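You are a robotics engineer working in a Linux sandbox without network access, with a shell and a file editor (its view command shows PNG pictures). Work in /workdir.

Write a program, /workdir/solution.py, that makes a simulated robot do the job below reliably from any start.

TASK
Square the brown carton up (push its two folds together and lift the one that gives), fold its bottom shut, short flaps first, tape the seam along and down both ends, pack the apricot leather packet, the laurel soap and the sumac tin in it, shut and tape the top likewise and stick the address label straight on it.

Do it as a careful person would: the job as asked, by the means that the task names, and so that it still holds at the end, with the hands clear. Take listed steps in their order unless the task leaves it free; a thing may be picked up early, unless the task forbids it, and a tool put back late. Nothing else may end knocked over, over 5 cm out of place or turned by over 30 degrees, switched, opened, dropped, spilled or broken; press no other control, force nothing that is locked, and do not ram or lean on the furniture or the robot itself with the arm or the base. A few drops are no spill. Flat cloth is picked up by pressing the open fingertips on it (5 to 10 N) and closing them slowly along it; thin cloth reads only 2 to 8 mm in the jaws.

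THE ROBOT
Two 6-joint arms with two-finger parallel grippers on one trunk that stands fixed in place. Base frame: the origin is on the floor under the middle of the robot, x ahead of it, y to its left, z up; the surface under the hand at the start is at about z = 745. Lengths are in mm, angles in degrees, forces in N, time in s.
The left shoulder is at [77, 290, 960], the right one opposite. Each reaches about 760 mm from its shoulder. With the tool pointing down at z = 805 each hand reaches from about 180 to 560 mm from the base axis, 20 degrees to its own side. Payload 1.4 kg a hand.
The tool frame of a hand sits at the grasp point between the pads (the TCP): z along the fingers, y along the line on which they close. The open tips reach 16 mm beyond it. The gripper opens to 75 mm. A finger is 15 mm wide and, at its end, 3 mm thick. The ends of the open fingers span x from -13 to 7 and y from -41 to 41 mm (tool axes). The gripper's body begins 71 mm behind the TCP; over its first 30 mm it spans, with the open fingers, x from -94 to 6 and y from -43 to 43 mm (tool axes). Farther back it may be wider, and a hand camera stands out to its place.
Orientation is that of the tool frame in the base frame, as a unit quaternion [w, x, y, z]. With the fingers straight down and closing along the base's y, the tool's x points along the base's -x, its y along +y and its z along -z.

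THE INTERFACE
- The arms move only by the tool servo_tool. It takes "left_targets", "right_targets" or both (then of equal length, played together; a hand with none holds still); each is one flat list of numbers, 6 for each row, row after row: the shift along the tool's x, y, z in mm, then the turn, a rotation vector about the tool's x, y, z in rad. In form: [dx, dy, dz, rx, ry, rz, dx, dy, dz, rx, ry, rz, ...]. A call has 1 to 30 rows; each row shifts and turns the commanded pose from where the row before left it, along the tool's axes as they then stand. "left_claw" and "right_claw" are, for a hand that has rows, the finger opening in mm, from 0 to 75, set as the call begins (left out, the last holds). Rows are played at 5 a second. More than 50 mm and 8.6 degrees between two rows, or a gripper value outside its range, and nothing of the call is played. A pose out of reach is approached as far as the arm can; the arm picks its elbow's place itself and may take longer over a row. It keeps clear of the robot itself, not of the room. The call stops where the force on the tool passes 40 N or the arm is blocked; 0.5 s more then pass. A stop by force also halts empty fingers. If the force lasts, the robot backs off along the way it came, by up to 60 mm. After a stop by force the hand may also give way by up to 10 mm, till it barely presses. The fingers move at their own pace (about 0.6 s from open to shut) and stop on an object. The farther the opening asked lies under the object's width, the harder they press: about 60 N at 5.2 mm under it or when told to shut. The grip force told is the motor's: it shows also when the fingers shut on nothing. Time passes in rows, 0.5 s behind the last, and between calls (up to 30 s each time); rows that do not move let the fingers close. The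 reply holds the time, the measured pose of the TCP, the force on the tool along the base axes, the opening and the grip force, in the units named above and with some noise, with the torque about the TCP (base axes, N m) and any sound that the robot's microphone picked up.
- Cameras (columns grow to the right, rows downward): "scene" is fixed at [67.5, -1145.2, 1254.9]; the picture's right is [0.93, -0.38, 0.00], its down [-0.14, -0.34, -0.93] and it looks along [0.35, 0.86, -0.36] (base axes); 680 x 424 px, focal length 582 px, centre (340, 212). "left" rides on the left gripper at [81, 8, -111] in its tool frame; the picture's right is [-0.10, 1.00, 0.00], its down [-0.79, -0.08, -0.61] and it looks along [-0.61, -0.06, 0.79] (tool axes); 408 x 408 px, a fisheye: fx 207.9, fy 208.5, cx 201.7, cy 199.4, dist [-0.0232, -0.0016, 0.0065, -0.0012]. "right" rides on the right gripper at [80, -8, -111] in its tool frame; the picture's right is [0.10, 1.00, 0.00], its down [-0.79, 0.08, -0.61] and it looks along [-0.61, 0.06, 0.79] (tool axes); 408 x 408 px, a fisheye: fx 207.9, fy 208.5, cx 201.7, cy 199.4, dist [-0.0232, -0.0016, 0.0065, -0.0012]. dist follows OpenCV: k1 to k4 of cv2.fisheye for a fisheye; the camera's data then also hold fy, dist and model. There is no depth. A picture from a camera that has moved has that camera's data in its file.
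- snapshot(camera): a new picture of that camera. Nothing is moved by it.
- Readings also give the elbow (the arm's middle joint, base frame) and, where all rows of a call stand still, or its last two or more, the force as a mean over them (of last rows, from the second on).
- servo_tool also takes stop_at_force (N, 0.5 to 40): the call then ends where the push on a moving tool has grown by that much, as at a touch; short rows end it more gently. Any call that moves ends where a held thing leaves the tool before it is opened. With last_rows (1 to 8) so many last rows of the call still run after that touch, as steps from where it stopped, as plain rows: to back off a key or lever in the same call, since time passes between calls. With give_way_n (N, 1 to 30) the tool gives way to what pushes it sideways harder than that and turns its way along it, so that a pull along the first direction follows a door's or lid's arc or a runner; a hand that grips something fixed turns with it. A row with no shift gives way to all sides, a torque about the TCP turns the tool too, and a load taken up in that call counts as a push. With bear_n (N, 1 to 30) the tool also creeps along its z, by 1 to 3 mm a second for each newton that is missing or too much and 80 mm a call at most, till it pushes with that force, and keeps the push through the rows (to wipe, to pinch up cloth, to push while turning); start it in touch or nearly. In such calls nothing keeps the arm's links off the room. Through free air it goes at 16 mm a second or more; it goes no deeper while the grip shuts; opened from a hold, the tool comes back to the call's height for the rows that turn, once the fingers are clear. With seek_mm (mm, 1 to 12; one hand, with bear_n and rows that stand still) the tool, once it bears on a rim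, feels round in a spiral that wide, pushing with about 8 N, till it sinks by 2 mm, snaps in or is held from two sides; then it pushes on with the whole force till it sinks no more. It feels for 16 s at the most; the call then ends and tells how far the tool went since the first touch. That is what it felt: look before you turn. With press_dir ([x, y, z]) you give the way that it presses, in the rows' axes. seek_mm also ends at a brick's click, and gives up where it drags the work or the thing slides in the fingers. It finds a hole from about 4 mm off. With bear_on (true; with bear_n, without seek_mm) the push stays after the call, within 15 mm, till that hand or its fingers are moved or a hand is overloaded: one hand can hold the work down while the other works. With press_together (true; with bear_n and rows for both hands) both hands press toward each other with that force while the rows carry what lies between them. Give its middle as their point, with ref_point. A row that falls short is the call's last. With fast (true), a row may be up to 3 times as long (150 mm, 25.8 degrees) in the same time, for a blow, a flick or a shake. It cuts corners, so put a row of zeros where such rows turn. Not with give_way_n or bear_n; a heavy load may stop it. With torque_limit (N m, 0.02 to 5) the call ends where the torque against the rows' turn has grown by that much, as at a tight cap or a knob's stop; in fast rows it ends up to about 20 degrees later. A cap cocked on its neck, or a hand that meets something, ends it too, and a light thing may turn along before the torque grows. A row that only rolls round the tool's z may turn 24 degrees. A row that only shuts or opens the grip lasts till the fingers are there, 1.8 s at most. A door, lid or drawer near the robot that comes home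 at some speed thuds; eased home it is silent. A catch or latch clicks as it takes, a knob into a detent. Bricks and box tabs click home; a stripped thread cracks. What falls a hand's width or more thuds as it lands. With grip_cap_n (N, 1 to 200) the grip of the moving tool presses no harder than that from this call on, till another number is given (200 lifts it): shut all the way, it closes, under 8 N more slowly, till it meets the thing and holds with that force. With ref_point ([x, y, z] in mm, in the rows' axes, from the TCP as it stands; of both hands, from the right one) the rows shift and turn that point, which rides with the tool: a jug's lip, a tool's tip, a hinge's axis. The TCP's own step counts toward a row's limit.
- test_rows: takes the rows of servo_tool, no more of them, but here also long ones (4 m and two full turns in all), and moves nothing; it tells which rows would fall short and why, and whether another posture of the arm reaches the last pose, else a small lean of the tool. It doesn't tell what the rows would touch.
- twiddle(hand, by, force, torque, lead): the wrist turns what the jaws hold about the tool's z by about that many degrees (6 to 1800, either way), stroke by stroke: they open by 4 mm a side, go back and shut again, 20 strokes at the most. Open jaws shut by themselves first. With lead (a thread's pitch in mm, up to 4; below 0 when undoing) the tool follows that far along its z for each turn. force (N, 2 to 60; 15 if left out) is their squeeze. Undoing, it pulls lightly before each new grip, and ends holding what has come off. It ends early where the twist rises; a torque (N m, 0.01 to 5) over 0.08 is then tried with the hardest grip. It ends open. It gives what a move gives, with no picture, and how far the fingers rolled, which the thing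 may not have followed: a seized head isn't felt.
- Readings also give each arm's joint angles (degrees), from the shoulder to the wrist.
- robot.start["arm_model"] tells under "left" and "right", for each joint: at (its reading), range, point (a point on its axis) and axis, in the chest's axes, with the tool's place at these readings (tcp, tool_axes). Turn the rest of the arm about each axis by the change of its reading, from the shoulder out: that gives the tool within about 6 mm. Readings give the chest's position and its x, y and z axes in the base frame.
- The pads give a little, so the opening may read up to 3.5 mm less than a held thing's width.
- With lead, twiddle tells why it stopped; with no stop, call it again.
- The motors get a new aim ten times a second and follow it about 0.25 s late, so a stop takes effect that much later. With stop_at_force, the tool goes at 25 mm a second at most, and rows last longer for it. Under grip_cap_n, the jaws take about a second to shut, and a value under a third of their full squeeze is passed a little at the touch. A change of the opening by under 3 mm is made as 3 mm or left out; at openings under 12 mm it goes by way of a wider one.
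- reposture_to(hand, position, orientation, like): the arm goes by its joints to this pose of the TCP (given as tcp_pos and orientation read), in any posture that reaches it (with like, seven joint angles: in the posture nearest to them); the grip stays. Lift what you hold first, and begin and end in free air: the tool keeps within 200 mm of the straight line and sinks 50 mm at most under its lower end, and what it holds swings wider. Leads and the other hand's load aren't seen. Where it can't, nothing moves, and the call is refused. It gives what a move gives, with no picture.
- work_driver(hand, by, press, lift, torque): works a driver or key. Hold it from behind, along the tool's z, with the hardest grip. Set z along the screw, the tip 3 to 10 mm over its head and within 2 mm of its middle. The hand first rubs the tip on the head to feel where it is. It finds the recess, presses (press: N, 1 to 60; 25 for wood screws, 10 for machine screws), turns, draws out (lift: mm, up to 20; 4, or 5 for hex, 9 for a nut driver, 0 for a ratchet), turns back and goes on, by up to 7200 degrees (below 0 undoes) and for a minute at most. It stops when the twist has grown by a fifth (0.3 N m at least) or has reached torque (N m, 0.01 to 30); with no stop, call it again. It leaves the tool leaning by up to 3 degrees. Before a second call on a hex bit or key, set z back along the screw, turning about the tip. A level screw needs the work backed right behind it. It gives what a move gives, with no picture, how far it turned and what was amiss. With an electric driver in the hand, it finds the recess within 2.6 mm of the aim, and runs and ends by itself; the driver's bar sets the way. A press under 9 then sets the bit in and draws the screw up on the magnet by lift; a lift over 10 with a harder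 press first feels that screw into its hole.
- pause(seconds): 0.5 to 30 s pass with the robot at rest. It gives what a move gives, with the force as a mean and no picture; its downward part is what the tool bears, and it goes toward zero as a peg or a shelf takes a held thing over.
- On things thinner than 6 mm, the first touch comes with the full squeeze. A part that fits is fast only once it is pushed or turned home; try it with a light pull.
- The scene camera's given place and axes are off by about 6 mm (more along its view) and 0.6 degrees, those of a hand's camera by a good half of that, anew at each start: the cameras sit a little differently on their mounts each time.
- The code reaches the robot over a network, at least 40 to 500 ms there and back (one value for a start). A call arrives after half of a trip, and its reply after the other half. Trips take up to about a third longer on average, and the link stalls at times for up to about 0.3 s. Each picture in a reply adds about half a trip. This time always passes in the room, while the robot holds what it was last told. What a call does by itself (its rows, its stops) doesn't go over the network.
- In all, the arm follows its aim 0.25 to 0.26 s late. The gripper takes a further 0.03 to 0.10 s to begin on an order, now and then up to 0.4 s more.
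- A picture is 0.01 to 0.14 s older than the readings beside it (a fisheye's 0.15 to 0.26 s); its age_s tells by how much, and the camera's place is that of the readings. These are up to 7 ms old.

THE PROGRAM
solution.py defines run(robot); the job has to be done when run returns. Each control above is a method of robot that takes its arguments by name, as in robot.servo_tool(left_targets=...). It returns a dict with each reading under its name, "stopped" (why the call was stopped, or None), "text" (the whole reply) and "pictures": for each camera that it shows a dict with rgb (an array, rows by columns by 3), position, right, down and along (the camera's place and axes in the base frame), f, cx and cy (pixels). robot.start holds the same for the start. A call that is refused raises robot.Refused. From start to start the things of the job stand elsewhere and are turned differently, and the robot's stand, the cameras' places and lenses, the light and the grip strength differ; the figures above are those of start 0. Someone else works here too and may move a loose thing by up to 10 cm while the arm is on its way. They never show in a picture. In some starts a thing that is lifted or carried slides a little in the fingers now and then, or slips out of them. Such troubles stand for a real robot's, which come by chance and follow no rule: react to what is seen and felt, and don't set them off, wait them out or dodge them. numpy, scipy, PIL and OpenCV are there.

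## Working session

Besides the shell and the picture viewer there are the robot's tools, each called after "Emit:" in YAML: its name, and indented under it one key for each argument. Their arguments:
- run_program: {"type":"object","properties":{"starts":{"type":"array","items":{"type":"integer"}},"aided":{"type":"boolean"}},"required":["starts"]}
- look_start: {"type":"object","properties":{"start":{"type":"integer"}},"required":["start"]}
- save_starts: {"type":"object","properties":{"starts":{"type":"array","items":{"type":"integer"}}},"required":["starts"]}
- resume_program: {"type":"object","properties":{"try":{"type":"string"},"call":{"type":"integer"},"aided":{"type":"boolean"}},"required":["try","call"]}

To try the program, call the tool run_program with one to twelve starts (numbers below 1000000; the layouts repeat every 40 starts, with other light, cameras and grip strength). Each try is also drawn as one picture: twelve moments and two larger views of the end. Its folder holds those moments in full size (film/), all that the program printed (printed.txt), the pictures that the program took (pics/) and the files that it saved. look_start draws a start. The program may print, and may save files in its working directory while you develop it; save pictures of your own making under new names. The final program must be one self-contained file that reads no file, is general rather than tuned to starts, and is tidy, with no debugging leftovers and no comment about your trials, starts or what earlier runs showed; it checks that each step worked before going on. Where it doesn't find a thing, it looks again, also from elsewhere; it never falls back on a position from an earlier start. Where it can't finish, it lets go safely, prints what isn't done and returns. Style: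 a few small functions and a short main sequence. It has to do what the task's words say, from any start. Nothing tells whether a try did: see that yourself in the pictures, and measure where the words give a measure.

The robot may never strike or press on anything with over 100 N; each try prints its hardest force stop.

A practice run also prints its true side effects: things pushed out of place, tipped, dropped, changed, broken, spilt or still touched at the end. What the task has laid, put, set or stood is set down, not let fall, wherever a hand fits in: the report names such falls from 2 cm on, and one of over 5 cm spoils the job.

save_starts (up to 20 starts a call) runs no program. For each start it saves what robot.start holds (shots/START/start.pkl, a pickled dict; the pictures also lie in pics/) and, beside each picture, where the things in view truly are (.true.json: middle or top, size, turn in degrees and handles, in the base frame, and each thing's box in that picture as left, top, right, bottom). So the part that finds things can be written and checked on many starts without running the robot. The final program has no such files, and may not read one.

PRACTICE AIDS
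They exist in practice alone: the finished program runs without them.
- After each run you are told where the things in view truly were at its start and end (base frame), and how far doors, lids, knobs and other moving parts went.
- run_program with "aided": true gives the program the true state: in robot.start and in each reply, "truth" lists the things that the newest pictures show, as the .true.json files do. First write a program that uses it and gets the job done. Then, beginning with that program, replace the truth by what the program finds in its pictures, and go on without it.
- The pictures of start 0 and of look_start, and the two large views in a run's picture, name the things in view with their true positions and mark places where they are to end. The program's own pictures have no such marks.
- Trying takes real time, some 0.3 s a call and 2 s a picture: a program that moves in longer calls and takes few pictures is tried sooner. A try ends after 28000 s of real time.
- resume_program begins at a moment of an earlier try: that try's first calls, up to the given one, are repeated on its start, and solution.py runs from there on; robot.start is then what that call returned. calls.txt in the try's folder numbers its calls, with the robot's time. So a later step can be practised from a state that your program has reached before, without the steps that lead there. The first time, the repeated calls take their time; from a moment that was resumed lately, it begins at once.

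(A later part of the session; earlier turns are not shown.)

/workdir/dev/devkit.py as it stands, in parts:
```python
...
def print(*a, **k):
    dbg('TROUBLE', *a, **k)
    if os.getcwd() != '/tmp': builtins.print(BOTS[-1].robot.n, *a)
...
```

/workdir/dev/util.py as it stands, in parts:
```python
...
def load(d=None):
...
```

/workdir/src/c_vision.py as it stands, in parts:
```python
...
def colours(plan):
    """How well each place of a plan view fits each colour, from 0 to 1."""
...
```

```bash
cd /workdir && cat src/h_tape.py
```

```text
# ---------------------------------------------------------------- taping

ROLLER = np.array([103, -59, 34.0])
GUN_BALLS = [(0, 0, 34, 56), (103, -59, 22, 13), (103, -59, 46, 13), (70, -35, 12, 22), (70, -35, 45, 20),
             *[(x, -27.5, 32, 20) for x in (-90, -120, -150, -172)]]
HOLD = 22
GUN_GRIP = tip([-72, -27.5, 12], ry(-40) @ DOWN)
CROSSWISE = (-80, -90, -70, -100)  # half way round, as far as the wrist can turn the gun in one go
TOP_GRIPS = [tip([x, -27.5, 12], ry(lean) @ rz(about) @ DOWN) for x, lean, about in (
    (-78, 0, 180), (-78, -10, 180), (-78, 10, 180), (-78, -30, 0), (-86, -20, 0), (-72, -40, 0), (-96, -10, 0))]


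def hold_gun(bot, held):
    """Notes how the gun lies in the right hand."""
    bot.known["held"] = held
    balls = [(*at(held, ball[:3]), ball[3]) for ball in GUN_BALLS]
    bot.arm["right"].carry("gun", 4.0, at(held, [-10, -10, 30]), at(held, ROLLER), balls)


def rolling(bot, x, z, angle):
    """The right hand's pose with the gun's roller at this place over the seam and its nose down by the angle."""
    return bot.known["box"] @ pose([x, 0, z], ry(angle) @ rx(90)) @ pose(-ROLLER) @ inv(bot.known["held"])


def handle_rim(view):
    """The outline of the gun's red handle, whose end fills the middle of the right camera's picture."""
    red = cv2.morphologyEx(np.uint8(shades(view)[..., 0] > 0.4), cv2.MORPH_OPEN, np.ones((5, 5)))
    rims = [rim for rim in cv2.findContours(red, cv2.RETR_EXTERNAL, cv2.CHAIN_APPROX_NONE)[0] if len(rim) > 250]
    if not rims or view.opening < 15:
        raise Trouble("the tape gun is not in the hand")
    return max(rims, key=cv2.contourArea)


def check_gun(bot):
    """Measures how far the gun has turned (degrees) and slid (mm) in the fingers; returns the picture too.

    The outline of the handle's end tells a small slip finely; after a large one the whole handle's outline is used.
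    """
    def slid(angle, along, across=0):
        return pose(R=ry(angle)) @ held @ pose([along, 0, across])

    def end_misfit(x):
        end = view.pixels(at(view.hand @ slid(*x - 1), points))
        return [cv2.pointPolygonTest(rim, uv, True) for uv in end.tolist()]

    def handle_misfit(x):
        handle = view.pixels(at(view.hand @ slid(*x), np.vstack([points, points + [105, 0, 0]])))
        hull = cv2.convexHull(np.float32(handle))
        off = np.array([cv2.pointPolygonTest(hull, uv, True) for uv in rim[::12, 0].tolist() if uv[1] > 2])
        return np.log(9 + off ** 2).mean() + np.abs(x).sum() / 100

    view, (held, points), x = bot.look("right"), bot.known["gripped"], np.ones(2)
    rim = handle_rim(view)
    view.covered = [cv2.convexHull(rim)]
    for scale in (20, 2):
        x = least_squares(end_misfit, x, loss="cauchy", f_scale=scale, diff_step=0.05).x
    slip = x - 1
    if slip[0] < -4 or np.abs(slip).max() > 18:
        slip = min(itertools.product(range(-24, 25, 3), range(-15, 16, 5), range(-39, 10, 3)), key=handle_misfit)
    dbg("slid", x - 1, slip)
    hold_gun(bot, slid(*slip))
    return np.abs(x - 1), view


def grip_gun(bot, grip):
    bot.go("right", shifted(grip, 60 * UP), 50)
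    bot.settle("right", shifted(grip, 35 * UP))
    bot.move(right=grip, speed=50, hold=2)
    if not 17 < bot.grip("right", 0, 7) < 27:
        raise Trouble("the tape gun's handle is not between the fingers")


def lay_gun(bot, G):
    """Lowers the gun to this place and lets go of it."""
    down = G @ inv(bot.known["held"])
    bot.move(right=shifted(down, 15 * UP), speed=50, hold=2)
    bot.move(right=shifted(down, 2 * UP), speed=20, hold=1)
    bot.arm["right"].carry()
    note(bot, "gun", G)
    bot.move(right=down, hold=3)
    bot.grip("right", 50)
    bot.move(right=shifted(down, 70 * UP), speed=80)


def gun_ease(bot, G):
    """How well the hand can take the gun up for work while the carton stands at either of its places."""
    bot.room["places"] = [part for B in PLACES.values() for part in panels(B, [90, 90, 50, 50], [0] * 4)]
    ease = bot.ease("right", [shifted(G @ GUN_GRIP, z * UP) for z in (70, 0)], ("gun", "gun tray", "table", "left"))
    del bot.room["places"]
    return ease


def gun_room(bot, G):
    """How far the gun at G keeps from the other things."""
    balls = np.array(GUN_BALLS)
    return (bot.spaces(at(G, balls[:, :3]), ("gun", "gun tray", "table", "trunk")) - balls[:, 3]).min()


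def gun_places(bot, angles):
    """Places on the tray where the gun can lie at one of the angles; those with more room come first."""
    def room(T):
        inside = half - np.abs(at(inv(tray) @ T, body[:, :3])[:, :2]) - body[:, 3:]
        return min(inside.min(), gun_room(bot, T), T[1, 3] - bot.known["edge"] - 10)

    tray, half, body = bot.known["gun tray"], np.divide(TRAYS["gun tray"][3], 2), np.array(GUN_BALLS[:5])
    for angle in angles:
        places = [pose(at(tray, [x, y, 0]), rz(angle)) for x in range(-110, 111, 10) for y in range(-70, 71, 10)]
        yield from (T for T in sorted(places, key=room)[:-9:-1] if room(T) > 7)


def shift_gun(bot, places):
    """Takes the lying gun from above, and lays it down at the first of the places that the hand gets it to."""
    def ways():
        for to in places:
            swing = [shifted(blend(G, to, s), 80 * UP) for s in np.linspace(0, 1, 7)]
            if min(gun_room(bot, T) for T in swing) > 5:
                yield from ([T @ grip for T in (swing[0], G, *swing, to)] for grip in TOP_GRIPS)

    G = bot.known["gun"]
    _, grip, *swing, end = bot.choose("right", ways(), ("gun", "gun tray", "table"), enough=15)
    dbg('grip', (inv(G) @ grip)[:3, 3], (inv(G) @ grip)[0, :3], bot.ease('right', [grip, *swing, end], ('gun', 'gun tray', 'table')))
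    grip_gun(bot, grip)
    hold_gun(bot, inv(grip) @ G)
    bot.known["rack"] = end @ inv(grip) @ G
    del bot.room["gun"]
    bot.move(right=swing, speed=60, spin=25)
    snap(bot, "turned")
    lay_gun(bot, bot.known["rack"])
    return see(bot, "right", "gun")


def rack_gun(bot):
    """Looks at the gun, and turns it on its tray if the hand could not take it up for work as it lies."""
    bot.go("left", REST)
    bot.grip("right", 50)
    G = see(bot, "right", "gun")
    if "held" not in bot.known:
        bot.known["gun home"] = bot.known["rack"] = G
    if abs(heading(G[:3, 0])) > 120:
        G = shift_gun(bot, gun_places(bot, CROSSWISE))
    if gun_ease(bot, G) < 0 or abs(heading(G[:3, 0])) > 60:
        shift_gun(bot, (T for T in gun_places(bot, (0, 10, -10, 20, -20, 30)) if gun_ease(bot, T) > 20))


def lift_gun(bot):
    rack_gun(bot)
    G = bot.known["gun"]
    grip_gun(bot, G @ GUN_GRIP)
    view = bot.look("right")
    eye, held = inv(G) @ view.T, inv(view.hand) @ G
    rays = view.bearings(handle_rim(view)[::6, 0]) @ eye[:3, :3].T
    bot.known["gripped"] = held, rays * (-182 - eye[0, 3]) / rays[:, :1] + eye[:3, 3]
    hold_gun(bot, held)
    del bot.room["gun"]
    bot.move(right=shifted(G @ GUN_GRIP, 90 * UP), speed=60)
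    bot.go("right", shifted(rolling(bot, 60, 50, 50), -170 * bot.known["box"][:3, 1]), hold=2)


def take_gun(bot):
    """Takes the gun by its handle and stands it up; takes it anew if it turns in the fingers."""
    for n in range(5):
        try:
            lift_gun(bot)
            if (check_gun(bot)[0] < [2 + n, 3.5 + n]).all():
                return
            put_gun(bot)
        except Dropped as trouble:
            print(trouble)
            note(bot, "gun", pose(at(bot.arm["right"].true(), bot.known["held"][:3, 3]), bot.known["gun"][:3, :3]))
    raise Trouble("the tape gun keeps slipping in the fingers")


def put_gun(bot):
    """Lays the gun back on its tray."""
    if bot.arm["right"].thing == "gun":
        bot.go("right", shifted(bot.known["rack"] @ inv(bot.known["held"]), 70 * UP), hold=2)
        with contextlib.suppress(Trouble):
            check_gun(bot)
        lay_gun(bot, bot.known["rack"])


def return_gun(bot):
    """Sees to it that the gun lies as it was found."""
    if "held" not in bot.known:
        return
    home = bot.known["gun home"]
    bot.grip("right", 50)
    G = see(bot, "right", "gun")
    for _ in range(4):
        far, askew = gap(G, home)
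        if far < 20 and askew < 12:
            return
        G = shift_gun(bot, gun_places(bot, CROSSWISE) if askew > 130 else [home])
    raise Trouble("the tape gun does not get back to its place")


def hold_down(bot, x, bearing, tilt, steps):
    """Presses on the top with the left hand's open fingertips, one on each long flap."""
    def on(z):
        return tip(at(B, [x, 0, z]), B[:3, :3] @ hand(bearing, tilt), x=4)

    B = bot.known["box"]
    bot.go("left", on(steps[0][0] + 25), 75)
    bot.arm["left"].carry(contact=(4, 0, 16))
    for z, force in steps:
        bot.move(left=on(z), left_push=-force * UP, speed=30, hold=1)
    note_box(bot, B, SHUT)


def lift_off(bot):
    left, B = bot.arm["left"], bot.known["box"]
    bot.move(left=left.goal, left_push=0 * UP, hold=1)
    bot.move(left=[shifted(left.goal, B[:3, :3] @ by) for by in ([-10, 10, 14], [-20, 140, 35])], speed=80)
    left.carry()


def roll(bot, x, z, angle, along=0, up=0, tries=1):
    """Leads the roller to a place over the seam with this push, and tells where it got to."""
    B, left, right, off = bot.known["box"], bot.arm["left"], bot.arm["right"], np.zeros(3)
    brace = dict(left=left.goal, left_push=B[:3, :3] @ [-0.4 * along, 0, -HOLD]) if left.push.any() else {}
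    for _ in range(tries):
        aim = shifted(rolling(bot, x, z, angle), B[:3, :3] @ [-off[0], bot.known["aside"], -off[2]])
        if not bot.move(right=aim, right_push=B[:3, :3] @ [along, 0, up], speed=30, spin=15, hold=2, **brace):
            raise Trouble("the tape gun is stuck")
        got = at(inv(B) @ right.true(), right.contact)
        bot.known["aside"] = np.clip(bot.known["aside"] - 0.7 * got[1], -25, 25)
        off = (got - [x, 0, z]) * [along == 0, 0, up == 0] * 0.8
        dbg(bot.robot.n, np.array([x, z, angle]), got, right.felt() @ B[:3, :3])
    return got


def lay_tape(bot, where, way):
    """Presses the roller along the way, and again harder unless the tape is heard to come off its roll."""
    bot.heard = ""
    for harder in (1, 1.4):
        for x, z, angle, along, up in way:
            got = roll(bot, x, z, angle, harder * along, harder * up, 2 if up == 0 else 1)
            if np.abs(got - [x, 0, z]).max() > 22:
                raise Trouble(f"the roller has lost {where}")
        if "rip" in bot.heard:
            return
    raise Trouble(f"no tape is laid on {where}")


def see_seam(bot):
    """Measures the carton from the hand that holds the gun, so that the arm's errors drop out."""
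    def model(x):
        return panels(moved(B, x), SHUT, bot.known["lower"], bot.known["corner"])

    B = bot.known["box"]
    x, quality = fit([check_gun(bot)[1]], model, (7, 7, 1.5, 5))
    if quality < 0.3:
        raise Trouble("the seam is not to be seen")
    note_box(bot, moved(B, x), SHUT)


def steepest(bot):
    """The steepest angle of the gun on the far wall at which the elbow is not stretched nor the wrist at its limit."""
    arm = bot.arm["right"]
    for angle in (78, 77, 76):
        q, miss = arm.ik(rolling(bot, 124, 4, angle), arm.q)
        if miss < 1 and q[2] > 38 and q[3] < arm.limits()[1][3] - 8:
            return angle
    return 75


def tape_far_end(bot):
    hold_down(bot, 3 * bot.tries - 65, -41, 38, ((100, 0), (86, 5), (74, 9), (63, 13), (60, HOLD)))
    bot.go("right", rolling(bot, 160, 10, 66), hold=3)
    see_seam(bot)
    roll(bot, 138, 4, 73, tries=2)
    dbg("steep", steepest(bot))
    end = roll(bot, 126, 4, 75, -2, tries=2)[0]
    way = [(end - 3, z, angle, -5.5, 0) for z, angle in ((4, steepest(bot)), (26, 73), (46, 68))]
    lay_tape(bot, "the far end", way)
    snap(bot, "far")
    roll(bot, end, 52, 65, -1)
    roll(bot, end + 2, 76, 64)
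    return end - 11.5


def tape_seam(bot, edge):
    for x in np.arange(edge - 12, edge - 40, -9):
        roll(bot, x, 80, 65, tries=2)
        top = roll(bot, x, 71, 65, up=-2)[2]
        if top > 62:
            break
    lay_tape(bot, "the top", [(x, top, 65, -1, -7), (x - 28, top, 66, -1.5, -9)])
    lift_off(bot)
    check_gun(bot)
    lay_tape(bot, "the top", [(x, top, angle, -0.5, -7.5) for x, angle in ((40, 52), (-30, 48), (-101, 47))])
    return top - 11.5


def tape_near_end(bot, top):
    hold_down(bot, 35, -70, 45, ((63, 0), (60, HOLD)))
    roll(bot, -108, top + 12, 46, up=-2)
    below = top - 13 - 2 * bot.tries
    for x in (-130, -140, -150):
        roll(bot, x, top + 10, 45)
        if roll(bot, x, below, 44)[2] < top:
            break
    end = roll(bot, -127, below, 44, 1.5, tries=2)[0]
    way = [(end + 2, z, angle, 5.5, 0) for z, angle in ((below, 44), (top - 30, 43), (top - 46, 43))]
    lay_tape(bot, "the near end", way)
    return end


def cut_tape(bot, end, top):
    """Tips the blade onto the tape; if that does not part it, it parts as the gun is drawn away."""
    bot.heard = ""
    for out, angle in ((-2, 49), (0, 55), (4, 62), (8, 68)):
        if "snap" not in bot.heard:
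            roll(bot, end - out, top - 44, angle, 4)
    snap(bot, "cut")
    roll(bot, end - 18, top - 40, 55)
    roll(bot, end - 18, top + 50, 50)
    roll(bot, end - 8, top + 95, 44)
    lift_off(bot)


def tape_down_end(bot, end):
    """Looks at the far (1) or the near (-1) wall, and tells over how many mm of it the tape shows."""
    (B, *shape), R = box_state(bot), hand(-100, 55, -35) if end > 0 else hand(-70, 45)
    ways = ([B @ pose([end * out, 160, 150] - R @ [81, 0, -111], R)] for out in (204, 180, 160))
    bot.meet(bot.choose("left", ways, ("right",), enough=30)[0], REST)
    views = [bot.look("left")]
    edge = locate(views, B, faces(np.eye(4), *shape), (4, 4, 1, 2))[0] @ pose([end * 113.6, 0, 59], ry(90))
    orange = plan_view(views, edge, range(1, 56, 2), (-8, 0, 8, -50, -42, 42, 50))[..., :2].sum(-1)
    dbg("end", end, (100 * (orange[:, :3].mean(1) - orange[:, 3:].mean(1))).round().astype(int).tolist())
    return 2 * np.count_nonzero(orange[:, :3].mean(1) - orange[:, 3:].mean(1) > 0.08)


def tape(bot):
    """Rolls one strip up the far wall, along the seam and down the near wall, cuts it, and looks at it."""
    if not bot.known.get("rolled"):
        centre_box(bot)
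        take_gun(bot)
        doubt(bot)
        bot.known["aside"] = 0
        top = tape_seam(bot, tape_far_end(bot))
        cut_tape(bot, tape_near_end(bot, top), top)
        bot.known["rolled"] = True
    put_gun(bot)
    views = see_box(bot, favour=0.035)
    ends = [tape_down_end(bot, end) for end in (1, -1)]
    bot.go("left", REST)
    bot.known["rolled"] = False
    seam = [plan_view([view], bot.known["box"] @ pose([0, 0, 59]), range(-100, 101, 5), (-6, 0, 6)) for view in views]
    covered = colours(np.array(seam))["orange"].max((0, 2))
    dbg("seam", covered.round(1), bot.known["upper"])
    if covered.mean() < 0.9 or bot.known["upper"][2:].min() < 80:
        raise Trouble("the tape does not hold the seam")
    if min(ends) < 30:
        raise Trouble("the tape does not run down both ends")
```

```bash
cd /workdir/dev && cat > s45.py <<'E'
from util import *
S=pickle.load(open('/tmp/inside.pkl','rb'))
col={'packet':'orange','soap':'green','tin':'red'}
for a,n,sc,B,P in S:
    out=[]
    for k,c in col.items():
        m=colours(P[k])[c]
        out.append('%s %4d/%4d/%4d'%(k[:3],4*(m>0.5).sum(),4*(m>0.7).sum(),4*(m>0.9).sum()))
    print(a,n[:3],sc,' | '.join(out))
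E
python3 s45.py
```

```text
1012 pac 0.68 pac 4052/3844/3584 | soa    0/   0/   0 | tin   12/   8/   0
1012 soa 1.2 pac 3880/3524/3352 | soa 2788/2612/2420 | tin    0/   0/   0
1012 tin 0.7 pac 1824/1704/1592 | soa  716/ 692/ 604 | tin 1484/1432/1368
1013 pac 0.63 pac 3576/3404/3248 | soa    4/   0/   0 | tin    8/   0/   0
1013 soa 1.2 pac 3776/3312/3072 | soa 2992/2760/2596 | tin    4/   0/   0
1013 tin 0.6 pac 1928/1844/1764 | soa 1464/1412/1348 | tin 1400/1360/1300
1014 pac 0.63 pac 4196/3768/3536 | soa    0/   0/   0 | tin   24/   4/   0
1014 soa 1.19 pac 4168/3680/3408 | soa 2976/2816/2616 | tin    0/   0/   0
1014 tin 0.67 pac 1868/1792/1724 | soa  888/ 856/ 800 | tin 1556/1492/1444
1015 pac 0.63 pac 4172/3856/3612 | soa    0/   0/   0 | tin   52/  28/   8
1015 soa 1.19 pac 4296/3800/3520 | soa 2824/2692/2500 | tin   12/   0/   0
1015 tin 1.04 pac 1640/1524/1456 | soa  572/ 520/ 468 | tin 1540/1492/1440
1016 pac 0.62 pac 4588/4056/3728 | soa    0/   0/   0 | tin   84/  68/  32
1016 soa 1.19 pac 3868/3568/3340 | soa 3088/2928/2748 | tin    0/   0/   0
1016 tin 0.88 pac 1804/1676/1600 | soa 1084/1012/ 932 | tin 1532/1472/1392
1020 pac 0.66 pac 4420/3908/3620 | soa    4/   0/   0 | tin   60/  24/  20
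1020 soa 1.2 pac 3932/3536/3228 | soa 2832/2680/2468 | tin    0/   0/   0
1020 tin 0.89 pac 1768/1700/1628 | soa  804/ 748/ 708 | tin 1548/1472/1424
1022 pac 0.63 pac 3692/3432/3220 | soa    8/   0/   0 | tin    4/   0/   0
1022 soa 1.17 pac 3872/3376/3104 | soa 2916/2736/2408 | tin    0/   0/   0
1022 tin 0.62 pac 1720/1624/1540 | soa  900/ 848/ 764 | tin 1572/1512/1424
1023 pac 0.6 pac 4752/4040/3760 | soa    0/   0/   0 | tin   40/  24/   8
1023 soa 1.19 pac 4024/3680/3464 | soa 2944/2792/2556 | tin   16/   4/   0
1023 tin 0.96 pac 1904/1804/1708 | soa 1108/1056/ 980 | tin 1608/1536/1460
1024 pac 0.62 pac 4968/3984/3644 | soa    0/   0/   0 | tin    8/   8/   4
1024 soa 1.19 pac 4180/3800/3572 | soa 3276/3052/2888 | tin    0/   0/   0
1024 tin 0.8 pac 1968/1884/1792 | soa 1256/1184/1104 | tin 1504/1468/1380
1035 pac 0.75 pac 4328/3948/3760 | soa    0/   0/   0 | tin    4/   0/   0
1035 soa 1.2 pac 4240/3944/3692 | soa 3076/2908/2728 | tin    4/   0/   0
1035 tin 0.97 pac 1984/1872/1828 | soa 1428/1360/1304 | tin 2280/2216/2176
1039 pac 0.59 pac 4572/4020/3776 | soa    0/   0/   0 | tin   44/  16/   0
1039 soa 1.2 pac 4328/3620/3340 | soa 3044/2856/2692 | tin    4/   4/   0
1039 tin 0.89 pac 1944/1796/1696 | soa  864/ 820/ 760 | tin 1480/1380/1316
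1017 pac 0.65 pac 3792/3392/3128 | soa    4/   0/   0 | tin    8/   0/   0
1017 soa 1.17 pac 3600/3104/2820 | soa 2884/2728/2440 | tin   40/   0/   0
1017 tin 0.62 pac 1808/1712/1616 | soa 1152/1064/ 944 | tin 1452/1392/1316
1022 pac 0.64 pac 3740/3600/3400 | soa    8/   0/   0 | tin   12/   0/   0
1023 pac 0.65 pac 4632/4212/3916 | soa    0/   0/   0 | tin   48/  24/   8
1023 soa 1.2 pac 4296/3816/3588 | soa 2936/2812/2580 | tin    8/   0/   0
1023 tin 1.05 pac 1980/1916/1820 | soa 1148/1092/1012 | tin 1632/1564/1504
1041 pac 0.63 pac 3924/3752/3560 | soa    0/   0/   0 | tin   36/  12/   0
1041 soa 1.18 pac 4008/3692/3528 | soa 2936/2772/2608 | tin    0/   0/   0
1041 tin 0.87 pac 1908/1776/1716 | soa 1272/1240/1148 | tin 1644/1576/1512
1049 pac 0.62 pac 4396/3924/3632 | soa    0/   0/   0 | tin    0/   0/   0
1049 soa 1.18 pac 4040/3916/3728 | soa 3128/2964/2760 | tin    4/   0/   0
1049 tin 0.95 pac 1780/1708/1640 | soa  832/ 784/ 736 | tin 1424/1388/1304
1066 pac 0.64 pac 3920/3624/3444 | soa    0/   0/   0 | tin    0/   0/   0
1066 soa 1.19 pac 3836/3608/3352 | soa 2960/2840/2604 | tin    0/   0/   0
1066 tin 0.65 pac 1804/1712/1616 | soa  644/ 592/ 548 | tin 1524/1452/1388
1073 pac 0.64 pac 3768/3568/3412 | soa    4/   0/   0 | tin   56/  16/   4
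1073 soa 1.19 pac 3836/3568/3408 | soa 3032/2864/2688 | tin    0/   0/   0
1073 tin 0.69 pac 1776/1664/1584 | soa 1128/1036/ 976 | tin 1444/1404/1352
t181 pac 0.57 pac 3840/3648/3464 | soa   12/   4/   0 | tin   28/  20/   8
t181 soa 1.18 pac 3920/3664/3492 | soa 3052/2864/2712 | tin    8/   0/   0
t181 tin 0.77 pac 1848/1776/1700 | soa 1356/1316/1236 | tin 1528/1476/1404
rt65 pac 0.66 pac 4300/3844/3652 | soa    4/   4/   0 | tin   48/  28/   4
rt65 soa 1.2 pac 4296/3664/3268 | soa 2984/2816/2592 | tin    4/   0/   0
rt65 tin 0.72 pac 1800/1712/1592 | soa  832/ 780/ 736 | tin 1396/1328/1240
```

```bash
cd /workdir/dev && python3 - <<'E'
from util import *
S=pickle.load(open('/tmp/inside.pkl','rb'))
print([int(4*(colours(P['packet'])['orange'][:,40:]>0.9).sum()) for a,n,sc,B,P in S if n=='packet'])
E
sed -n 1,330p ../src/a_core.py | grep -n "def \|^class " | head -70; sed -n 330,606p ../src/a_core.py
```

```text
[0, 0, 0, 0, 0, 12, 0, 0, 8, 0, 0, 0, 0, 0, 0, 0, 0, 0, 0, 12]
19:class Trouble(Exception):
23:class Dropped(Trouble):
29:def unit(v):
34:def turn(axis, degrees):
38:def rx(degrees):
42:def ry(degrees):
46:def rz(degrees):
50:def pose(p=(0, 0, 0), R=np.eye(3)):
56:def inv(T):
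60:def at(T, points):
64:def shifted(T, by):
68:def rotvec(R):
72:def nudged(T, x):
77:def blend(A, B, s):
82:def gap(A, B):
87:def axes(z, x):
94:def heading(v):
98:def wrap(degrees, period=360):
102:def block(T, *size):
107:def hand(bearing, tilt, roll=0):
112:def tilt_for(side, p):
117:def tip(p, R, x=-1.0, y=0.0):
122:def back(T, distance):
126:def other(side):
132:class Arm:
144:    def __init__(self, start, side):
162:    def carry(self, thing=None, weight=0.0, centre=(0, 0, 0), contact=(0, 0, 0), load=()):
166:    def chain(self, q):
177:    def balls(self, q):
189:    def hull(self, q):
199:    def fk(self, q):
202:    def limits(self):
205:    def ik(self, T, q):
220:    def reach(self, T):
228:    def sag(self, q):
237:    def read(self, reply):
243:    def reread(self, reply):
250:    def lift(self, by):
256:    def rebase(self):
260:    def strain(self):
264:    def links(self):
267:    def true(self):
271:    def bearing(self, p):
275:    def aim_for(self, row):
283:    def order(self, row):
286:    def row(self):
290:class Robot:
293:    def __init__(self, robot):
300:    def spaces(self, points, without=()):
307:    def apart(self, side, q):
313:    def clearance(self, side, q, without=()):
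319:    def ease(self, side, poses, without=()):

    def choose(self, side, ways, without=(), enough=20, least=0):
        """The first of the ways (lists of poses) that has room enough, else the one with the most."""
        best = (least, None)
        for way in ways:
            best = max(best, (self.ease(side, way, without), way), key=lambda pair: pair[0])
            if best[0] >= enough:
                break
        if best[1] is None:
            raise Trouble(f"the {side} hand has no room to work")
        return best[1]

    def route(self, side, end, margin):
        """Postures that lead the arm to the end posture, clear of everything."""
        arm, rng = self.arm[side], np.random.default_rng(0)
        s = np.linspace(0, 1, 41)
        ends = self.clearance(side, np.array([arm.q, end])) - 1
        need = np.minimum(margin, np.minimum(ends[0] + 60 * s, ends[1] + 60 * (1 - s)))
        waves = np.sin(np.outer(s, [1, 2, 3]) * np.pi)
        best, bends, (low, high) = (np.inf, None, None), np.zeros((3, 6)), arm.limits()
        low[1:3] = np.min([[-22, 30], arm.q[1:3], end[1:3]], axis=0)
        spare = np.minimum(3 * waves[:, :1], 1) * (3 + arm.weight * np.array([0, 0, 0, 2, 2, 1]))
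        for n in range(1500):
            trial = bends + min(n, 1) * rng.normal(0, rng.choice([2, 6, 16]), (3, 6)) / [[1], [2], [3]]
            way = np.clip(np.linspace(arm.q, end, 41) + waves @ trial, low + spare, high - spare)
            lack = np.maximum(need - self.clearance(side, way), 0)
            cost = lack.sum() + 0.3 * np.linalg.norm(np.diff(way, axis=0), axis=1).sum()
            if cost < best[0]:
                best, bends = (cost, lack.max(), way), trial
            if best[1] < 1 or best[1] < 5 and n > 200:
                break
        if best[1] > margin / 2:
            raise Trouble(f"the {side} hand finds no free way to {arm.fk(end)[:3, 3].round()}")
        count = int(np.abs(np.diff(best[2], axis=0)).max() * 40 / 7) + 2
        return [np.array([np.interp(t, s, joint) for joint in best[2].T]) for t in np.linspace(0, 1, count)[1:]]

    def go(self, side, to, claw=None, hold=0):
        """Brings one hand through free air to a pose or a posture."""
        if claw is not None and abs(claw - self.arm[side].width) > 3:
            self.grip(side, claw, 3)
        for margin in (22, 30, 38):
            way = self.route(side, self.posture(side, to), margin)
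            if self.play({side: way + way[-1:] * hold}, {}):
                return self.resync(side)
        raise Trouble(f"the {side} hand was stopped on its way")

    def resync(self, side):
        """Rows are relative, so a stop or a clipped row leaves an offset; this names the hand's pose outright."""
        arm = self.arm[side]
        if arm.unsure or gap(arm.true(), arm.goal)[0] > 4.5 + 2 * arm.weight:
            x, y, z, w = Rotation.from_matrix(arm.sent[:3, :3]).as_quat()
            with contextlib.suppress(self.robot.Refused):
                arm.read(self.robot.reposture_to(hand=side, position=(arm.sent[:3, 3] - arm.rise * UP).tolist(),
                                                 orientation=[w, x, y, z], like=np.insert(arm.aim, 2, 0).tolist()))
                arm.unsure = False

    def meet(self, left, right, claws=(None, None)):
        """Brings both hands to their poses, one after the other; the right one makes way first if it has to."""
        if self.apart("left", np.linspace(self.arm["left"].q, self.posture("left", left), 9)[1:]).min() < 30:
            self.go("right", REST)
        self.go("left", left, claws[0])
        self.go("right", right, claws[1])

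    def move(self, left=None, right=None, speed=150, spin=38, hold=0, **options):
        """Moves along straight lines through the poses; tells whether it got to the end."""
        ways = {s: w if isinstance(w, list) else [w] for s, w in zip(SIDES, (left, right)) if w is not None}
        now = {s: self.arm[s].goal for s in ways}
        rows = {s: [] for s in ways}
        for i in range(max(map(len, ways.values()))):
            to = {s: w[min(i, len(w) - 1)] for s, w in ways.items()}
            n = int(np.ceil(max(5 * max(np.divide(gap(now[s], to[s]), (speed, spin))) for s in ways) - 0.01)) or 1
            for s in ways:
                rows[s] += [blend(now[s], to[s], (k + 1) / n) for k in range(n)]
            now = to
        slack = 80 if "stop_at_force" in options else 12
        return self.play({s: self.solve(s, r + r[-1:] * hold, slack) for s, r in rows.items()}, options)

    def solve(self, side, poses, slack):
        arm, rows = self.arm[side], []
        q = arm.q
        for T in poses:
            q, miss = arm.ik(T, q)
            if miss > slack:
                raise Trouble(f"the {side} hand cannot reach {T[:3, 3].round()}")
            rows.append(q)
        return rows

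    def swing(self, left=None, right=None, hold=0, **options):
        """Moves through free air by the joints, to poses or to joint angles."""
        ends = {s: self.posture(s, w) for s, w in zip(SIDES, (left, right)) if w is not None}
        n = int(max(np.abs(q - self.arm[s].q).max() for s, q in ends.items()) / 8) + 1
        return self.play({s: list(np.linspace(self.arm[s].q, q, n + 1)[1:]) + [q] * hold for s, q in ends.items()},
                         options)

    def posture(self, side, T):
        q, miss = self.arm[side].reach(T) if np.ndim(T) == 2 else (np.array(T, float), 0)
        if miss > 3:
            raise Trouble(f"the {side} hand cannot reach {T[:3, 3].round()}")
        return q

    def play(self, rows, options):
        """Sends rows of joint angles, split into steps and calls that the servo accepts."""
        steps = {s: [] for s in rows}
        last = {s: (self.arm[s].row(), self.arm[s].sent) for s in rows}
        for s, angles in rows.items():
            arm = self.arm[s]
            pushes = np.linspace(arm.push, options.pop(s + "_push", arm.push), len(angles) + 1)
            senses = [arm.sense]
            for step in np.diff([arm.q, *angles], axis=0):
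                senses.append(np.clip(senses[-1] + step / 0.12, -1, 1))
            rows[s] = np.hstack([angles, pushes[1:], senses[1:]])
        for row in zip(*rows.values()):
            ends = {s: (r, self.arm[s].order(r)) for s, r in zip(rows, row)}
            n = int(max(max(np.divide(gap(last[s][1], ends[s][1]), (46, 8))) for s in rows)) + 1
            for s in rows:
                between = np.linspace(last[s][0], ends[s][0], n + 1)[1:-1]
                steps[s] += [(r, self.arm[s].order(r)) for r in between] + [ends[s]]
            last = ends
        count = len(next(iter(steps.values())))
        return all(self.send({s: steps[s][first:first + 30] for s in rows}, options) for first in range(0, count, 30))

    def send(self, steps, options):
        call = dict(options)
        for side, part in steps.items():
            poses = [self.arm[side].sent] + [T for _, T in part]
            call[side + "_targets"] = [float(v) for A, B in zip(poses, poses[1:]) for D in [inv(A) @ B]
                                       for v in (*D[:3, 3], *rotvec(D[:3, :3]))]
        reply = self.robot.servo_tool(**call)
        self.heard += " ".join(re.findall(r"heard:.*", reply["text"]))
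        short = re.findall(r"(\w+) hand out of reach[^\n]*?\(row (\d+):[^\n]*?short by ([\d.]+) mm", reply["text"])
        for side, arm in self.arm.items():
            arm.read(reply)
            if reply["stopped"]:
                arm.reread(reply)
            elif side in steps:
                k = int(short[0][1]) - 1 if short else len(steps[side]) - 1
                before = steps[side][k - 1] if k else (arm.row(), arm.sent)
                row, T = steps[side][k]
                lost = sum(float(mm) for hand, _, mm in short if hand == side) / (gap(before[1], T)[0] + 1e-6)
                row, arm.sent = row + min(lost, 1) * (before[0] - row), blend(T, before[1], min(lost, 1))
                arm.q, arm.push, arm.sense = np.split(row, [6, 9])
                arm.goal, arm.aim = arm.fk(arm.q), arm.aim_for(row)
        for side in re.findall(r"(left|right) hand\): the held thing left", reply["stopped"] or ""):
            self.arm[side].carry()
            raise Dropped(f"what the {side} hand held has slipped out")
        if reply["stopped"] and "stop_at_force" not in options:
            raise Trouble("a hand has met something")
        return not (reply["stopped"] or short)

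    def grip(self, side, width, rows=4, **options):
        self.move(**{side: self.arm[side].goal, side + "_claw": float(width)}, hold=rows - 1, **options)
        return self.arm[side].width

    def settle(self, side, T, within=1.5):
        """Moves to the pose in free air and makes up for the joints' friction."""
        arm = self.arm[side]
        self.move(**{side: T})
        for _ in range(2):
            off, tilt = gap(arm.true(), T)
            if off > within or tilt > 1:
                self.move(**{side: arm.goal @ inv(arm.true()) @ T})

    def look(self, name):
        picture = self.robot.snapshot(camera=name)["pictures"][name]
        return View(picture, self.arm.get(name), self.arm.values())


# ---------------------------------------------------------------- cameras

class View:
    """A picture with its camera; a hand's camera follows the arm's calibration."""

    def __init__(self, picture, arm, arms):
        self.rgb = np.ascontiguousarray(picture["rgb"])
        self.f = np.array([picture["f"], picture.get("fy", picture["f"])])
        self.c = np.array([picture["cx"], picture["cy"]])
        self.k = np.r_[picture["dist"][::-1], 1] if picture.get("model") == "fisheye" else None
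        self.T = pose(picture["position"], axes(picture["along"], picture["right"]))
        self.arm, self.balls = arm, [a.balls(a.links() + a.offset) for a in arms if a is not arm]
        self.covered = []
        if arm:
            self.q, self.opening = arm.links(), arm.width
            self.on_tool = inv(arm.fk(arm.motors)) @ shifted(self.T, arm.rise * UP)
            self.place()

    def place(self):
        self.hand = self.arm.fk(self.q + self.arm.offset)
        self.T = nudged(self.hand @ self.on_tool, self.arm.mount)

    def pixels(self, points):
        X = (np.asarray(points, float) - self.T[:3, 3]) @ self.T[:3, :3]
        if self.k is None:
            return X[..., :2] / np.maximum(X[..., 2:], 1e-3) * self.f + self.c
        r = np.linalg.norm(X[..., :2], axis=-1, keepdims=True) + 1e-9
        angle = np.minimum(np.arctan2(r, X[..., 2:]), 1.5)
        return X[..., :2] / r * angle * np.polyval(self.k, angle ** 2) * self.f + self.c

    def bearings(self, uv):
        """Unit rays in the camera's own axes."""
        m = (np.asarray(uv, float) - self.c) / self.f
        r = np.linalg.norm(m, axis=-1, keepdims=True) + 1e-9
        angle = np.arctan(r) if self.k is None else r
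        for _ in range(0 if self.k is None else 5):
            angle = r / np.polyval(self.k, angle ** 2)
        return np.concatenate([m / r * np.sin(angle), np.cos(angle)], -1)

    def clear(self):
        """1 where the picture shows the room rather than the hand or the lens's rim."""
        mask = cv2.fillPoly(np.ones(self.rgb.shape[:2], np.uint8), self.covered, 0)
        for centres, radii in self.balls:
            far = np.linalg.norm(centres[0] - self.T[:3, 3], axis=1)
            for uv, r in zip(self.pixels(centres[0]), 1.1 * self.f[0] * radii / far):
                cv2.circle(mask, np.clip(uv, -999, 1999).astype(int).tolist(), int(r) + 1, 0, -1)
        if self.arm:
            rows, cols = np.indices(mask.shape)
            mask[np.hypot(cols - self.c[0], rows - self.c[1]) > 212] = 0
            y = self.opening / 2
            parts = [[(x, s * w, z) for x, z, thick in ((9, 18, 6), (-15, 18, 6), (10, -66, 34), (-96, -66, 30))
                      for w in (y - 3, y + thick)] for s in (-1, 1)]
            parts.append([(x, w, z) for x in (12, -96) for w in (-48, 48) for z in (-60, -100)])
            parts.append([(x, w, z) for x in (-6, -80) for w in (-34, 34) for z in (-90, -200)])
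            for corners in map(np.array, parts):
                cloud = np.linspace(corners[:, None], corners[None], 5).reshape(-1, 3)
                cv2.fillConvexPoly(mask, cv2.convexHull(self.pixels(at(self.hand, cloud)).astype(np.int32)), 0)
        return mask


# ---------------------------------------------------------------- calibration

def matched_rays(views):
    """Features seen in two views: the views' indices and the ray in each."""
    sift, found = cv2.SIFT_create(contrastThreshold=0.012, enable_precise_upscale=True), []
    for view in views:
        mask = cv2.erode(view.clear(), np.ones((9, 9), np.uint8))
        keys, d = sift.detectAndCompute(cv2.cvtColor(view.rgb, cv2.COLOR_RGB2GRAY), mask)
        small = np.array([key.size < 9 for key in keys])
        found.append((view.bearings([key.pt for key in keys])[small], np.sqrt(d / d.sum(1, keepdims=True))[small]))
    out = []
    for i, (a, da) in enumerate(found):
        for j, (b, db) in enumerate(found[:i]):
            dist = np.sqrt(np.maximum(2 - 2 * da @ db.T, 0))
            k, two = dist.argmin(1), np.partition(dist, 1, axis=1)[:, :2]
            normal = np.cross(unit(views[j].T[:3, 3] - views[i].T[:3, 3]), a @ views[i].T[:3, :3].T)
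            good = (two[:, 0] < 0.75 * two[:, 1]) & (dist.argmin(0)[k] == np.arange(len(k)))
            good &= np.abs((normal * (b[k] @ views[j].T[:3, :3].T)).sum(1)) < 0.25
            out += [(i, j, a[m], b[k[m]]) for m in np.flatnonzero(good)]
    return [np.array(column) for column in zip(*out)]


def calibrate(arms, views):
    """Fits the joints' offsets and the cameras' mounts so that the views agree with each other."""
    i, j, a, b = matched_rays(views)
    spread = np.tile([0.6, 0.3, 0.4, 1.5, 1.5, 4, 0.3, 0.3, 0.3, 3, 3, 6], 2)

    def misfit(x):
        for arm, values in zip(arms, (x * spread).reshape(2, 2, 6)):
            arm.offset, arm.mount = values
        for view in views:
            view.place()
        T = np.array([view.T for view in views])
        ra, rb = np.einsum("nij,nj->ni", T[i, :3, :3], a), np.einsum("nij,nj->ni", T[j, :3, :3], b)
        na, nb = (np.cross(T[j, :3, 3] - T[i, :3, 3], r) for r in (ra, rb))
        return 208 * (na * rb).sum(1) / np.sqrt((na ** 2).sum(1) + (nb ** 2).sum(1))

    x = np.zeros(24)
    for scale in (12, 6, 3, 2, 1, 1, 0.6, 0.6, 0.6):
        r = misfit(x)
        J = np.column_stack([(misfit(x + 1e-3 * e) - r) / 1e-3 for e in np.eye(24)])
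        step = np.zeros(24)
        for _ in range(6):
            w = 1 / (1 + ((r + J @ step) / scale) ** 2) / (3 * scale) ** 2
            step = -np.linalg.solve(J.T * w @ J + np.eye(24), J.T * w @ r + x)
        x += step
    agreeing = np.count_nonzero(np.abs(misfit(x)) < 1)
    for arm in arms:
        arm.rebase()
    return agreeing
```

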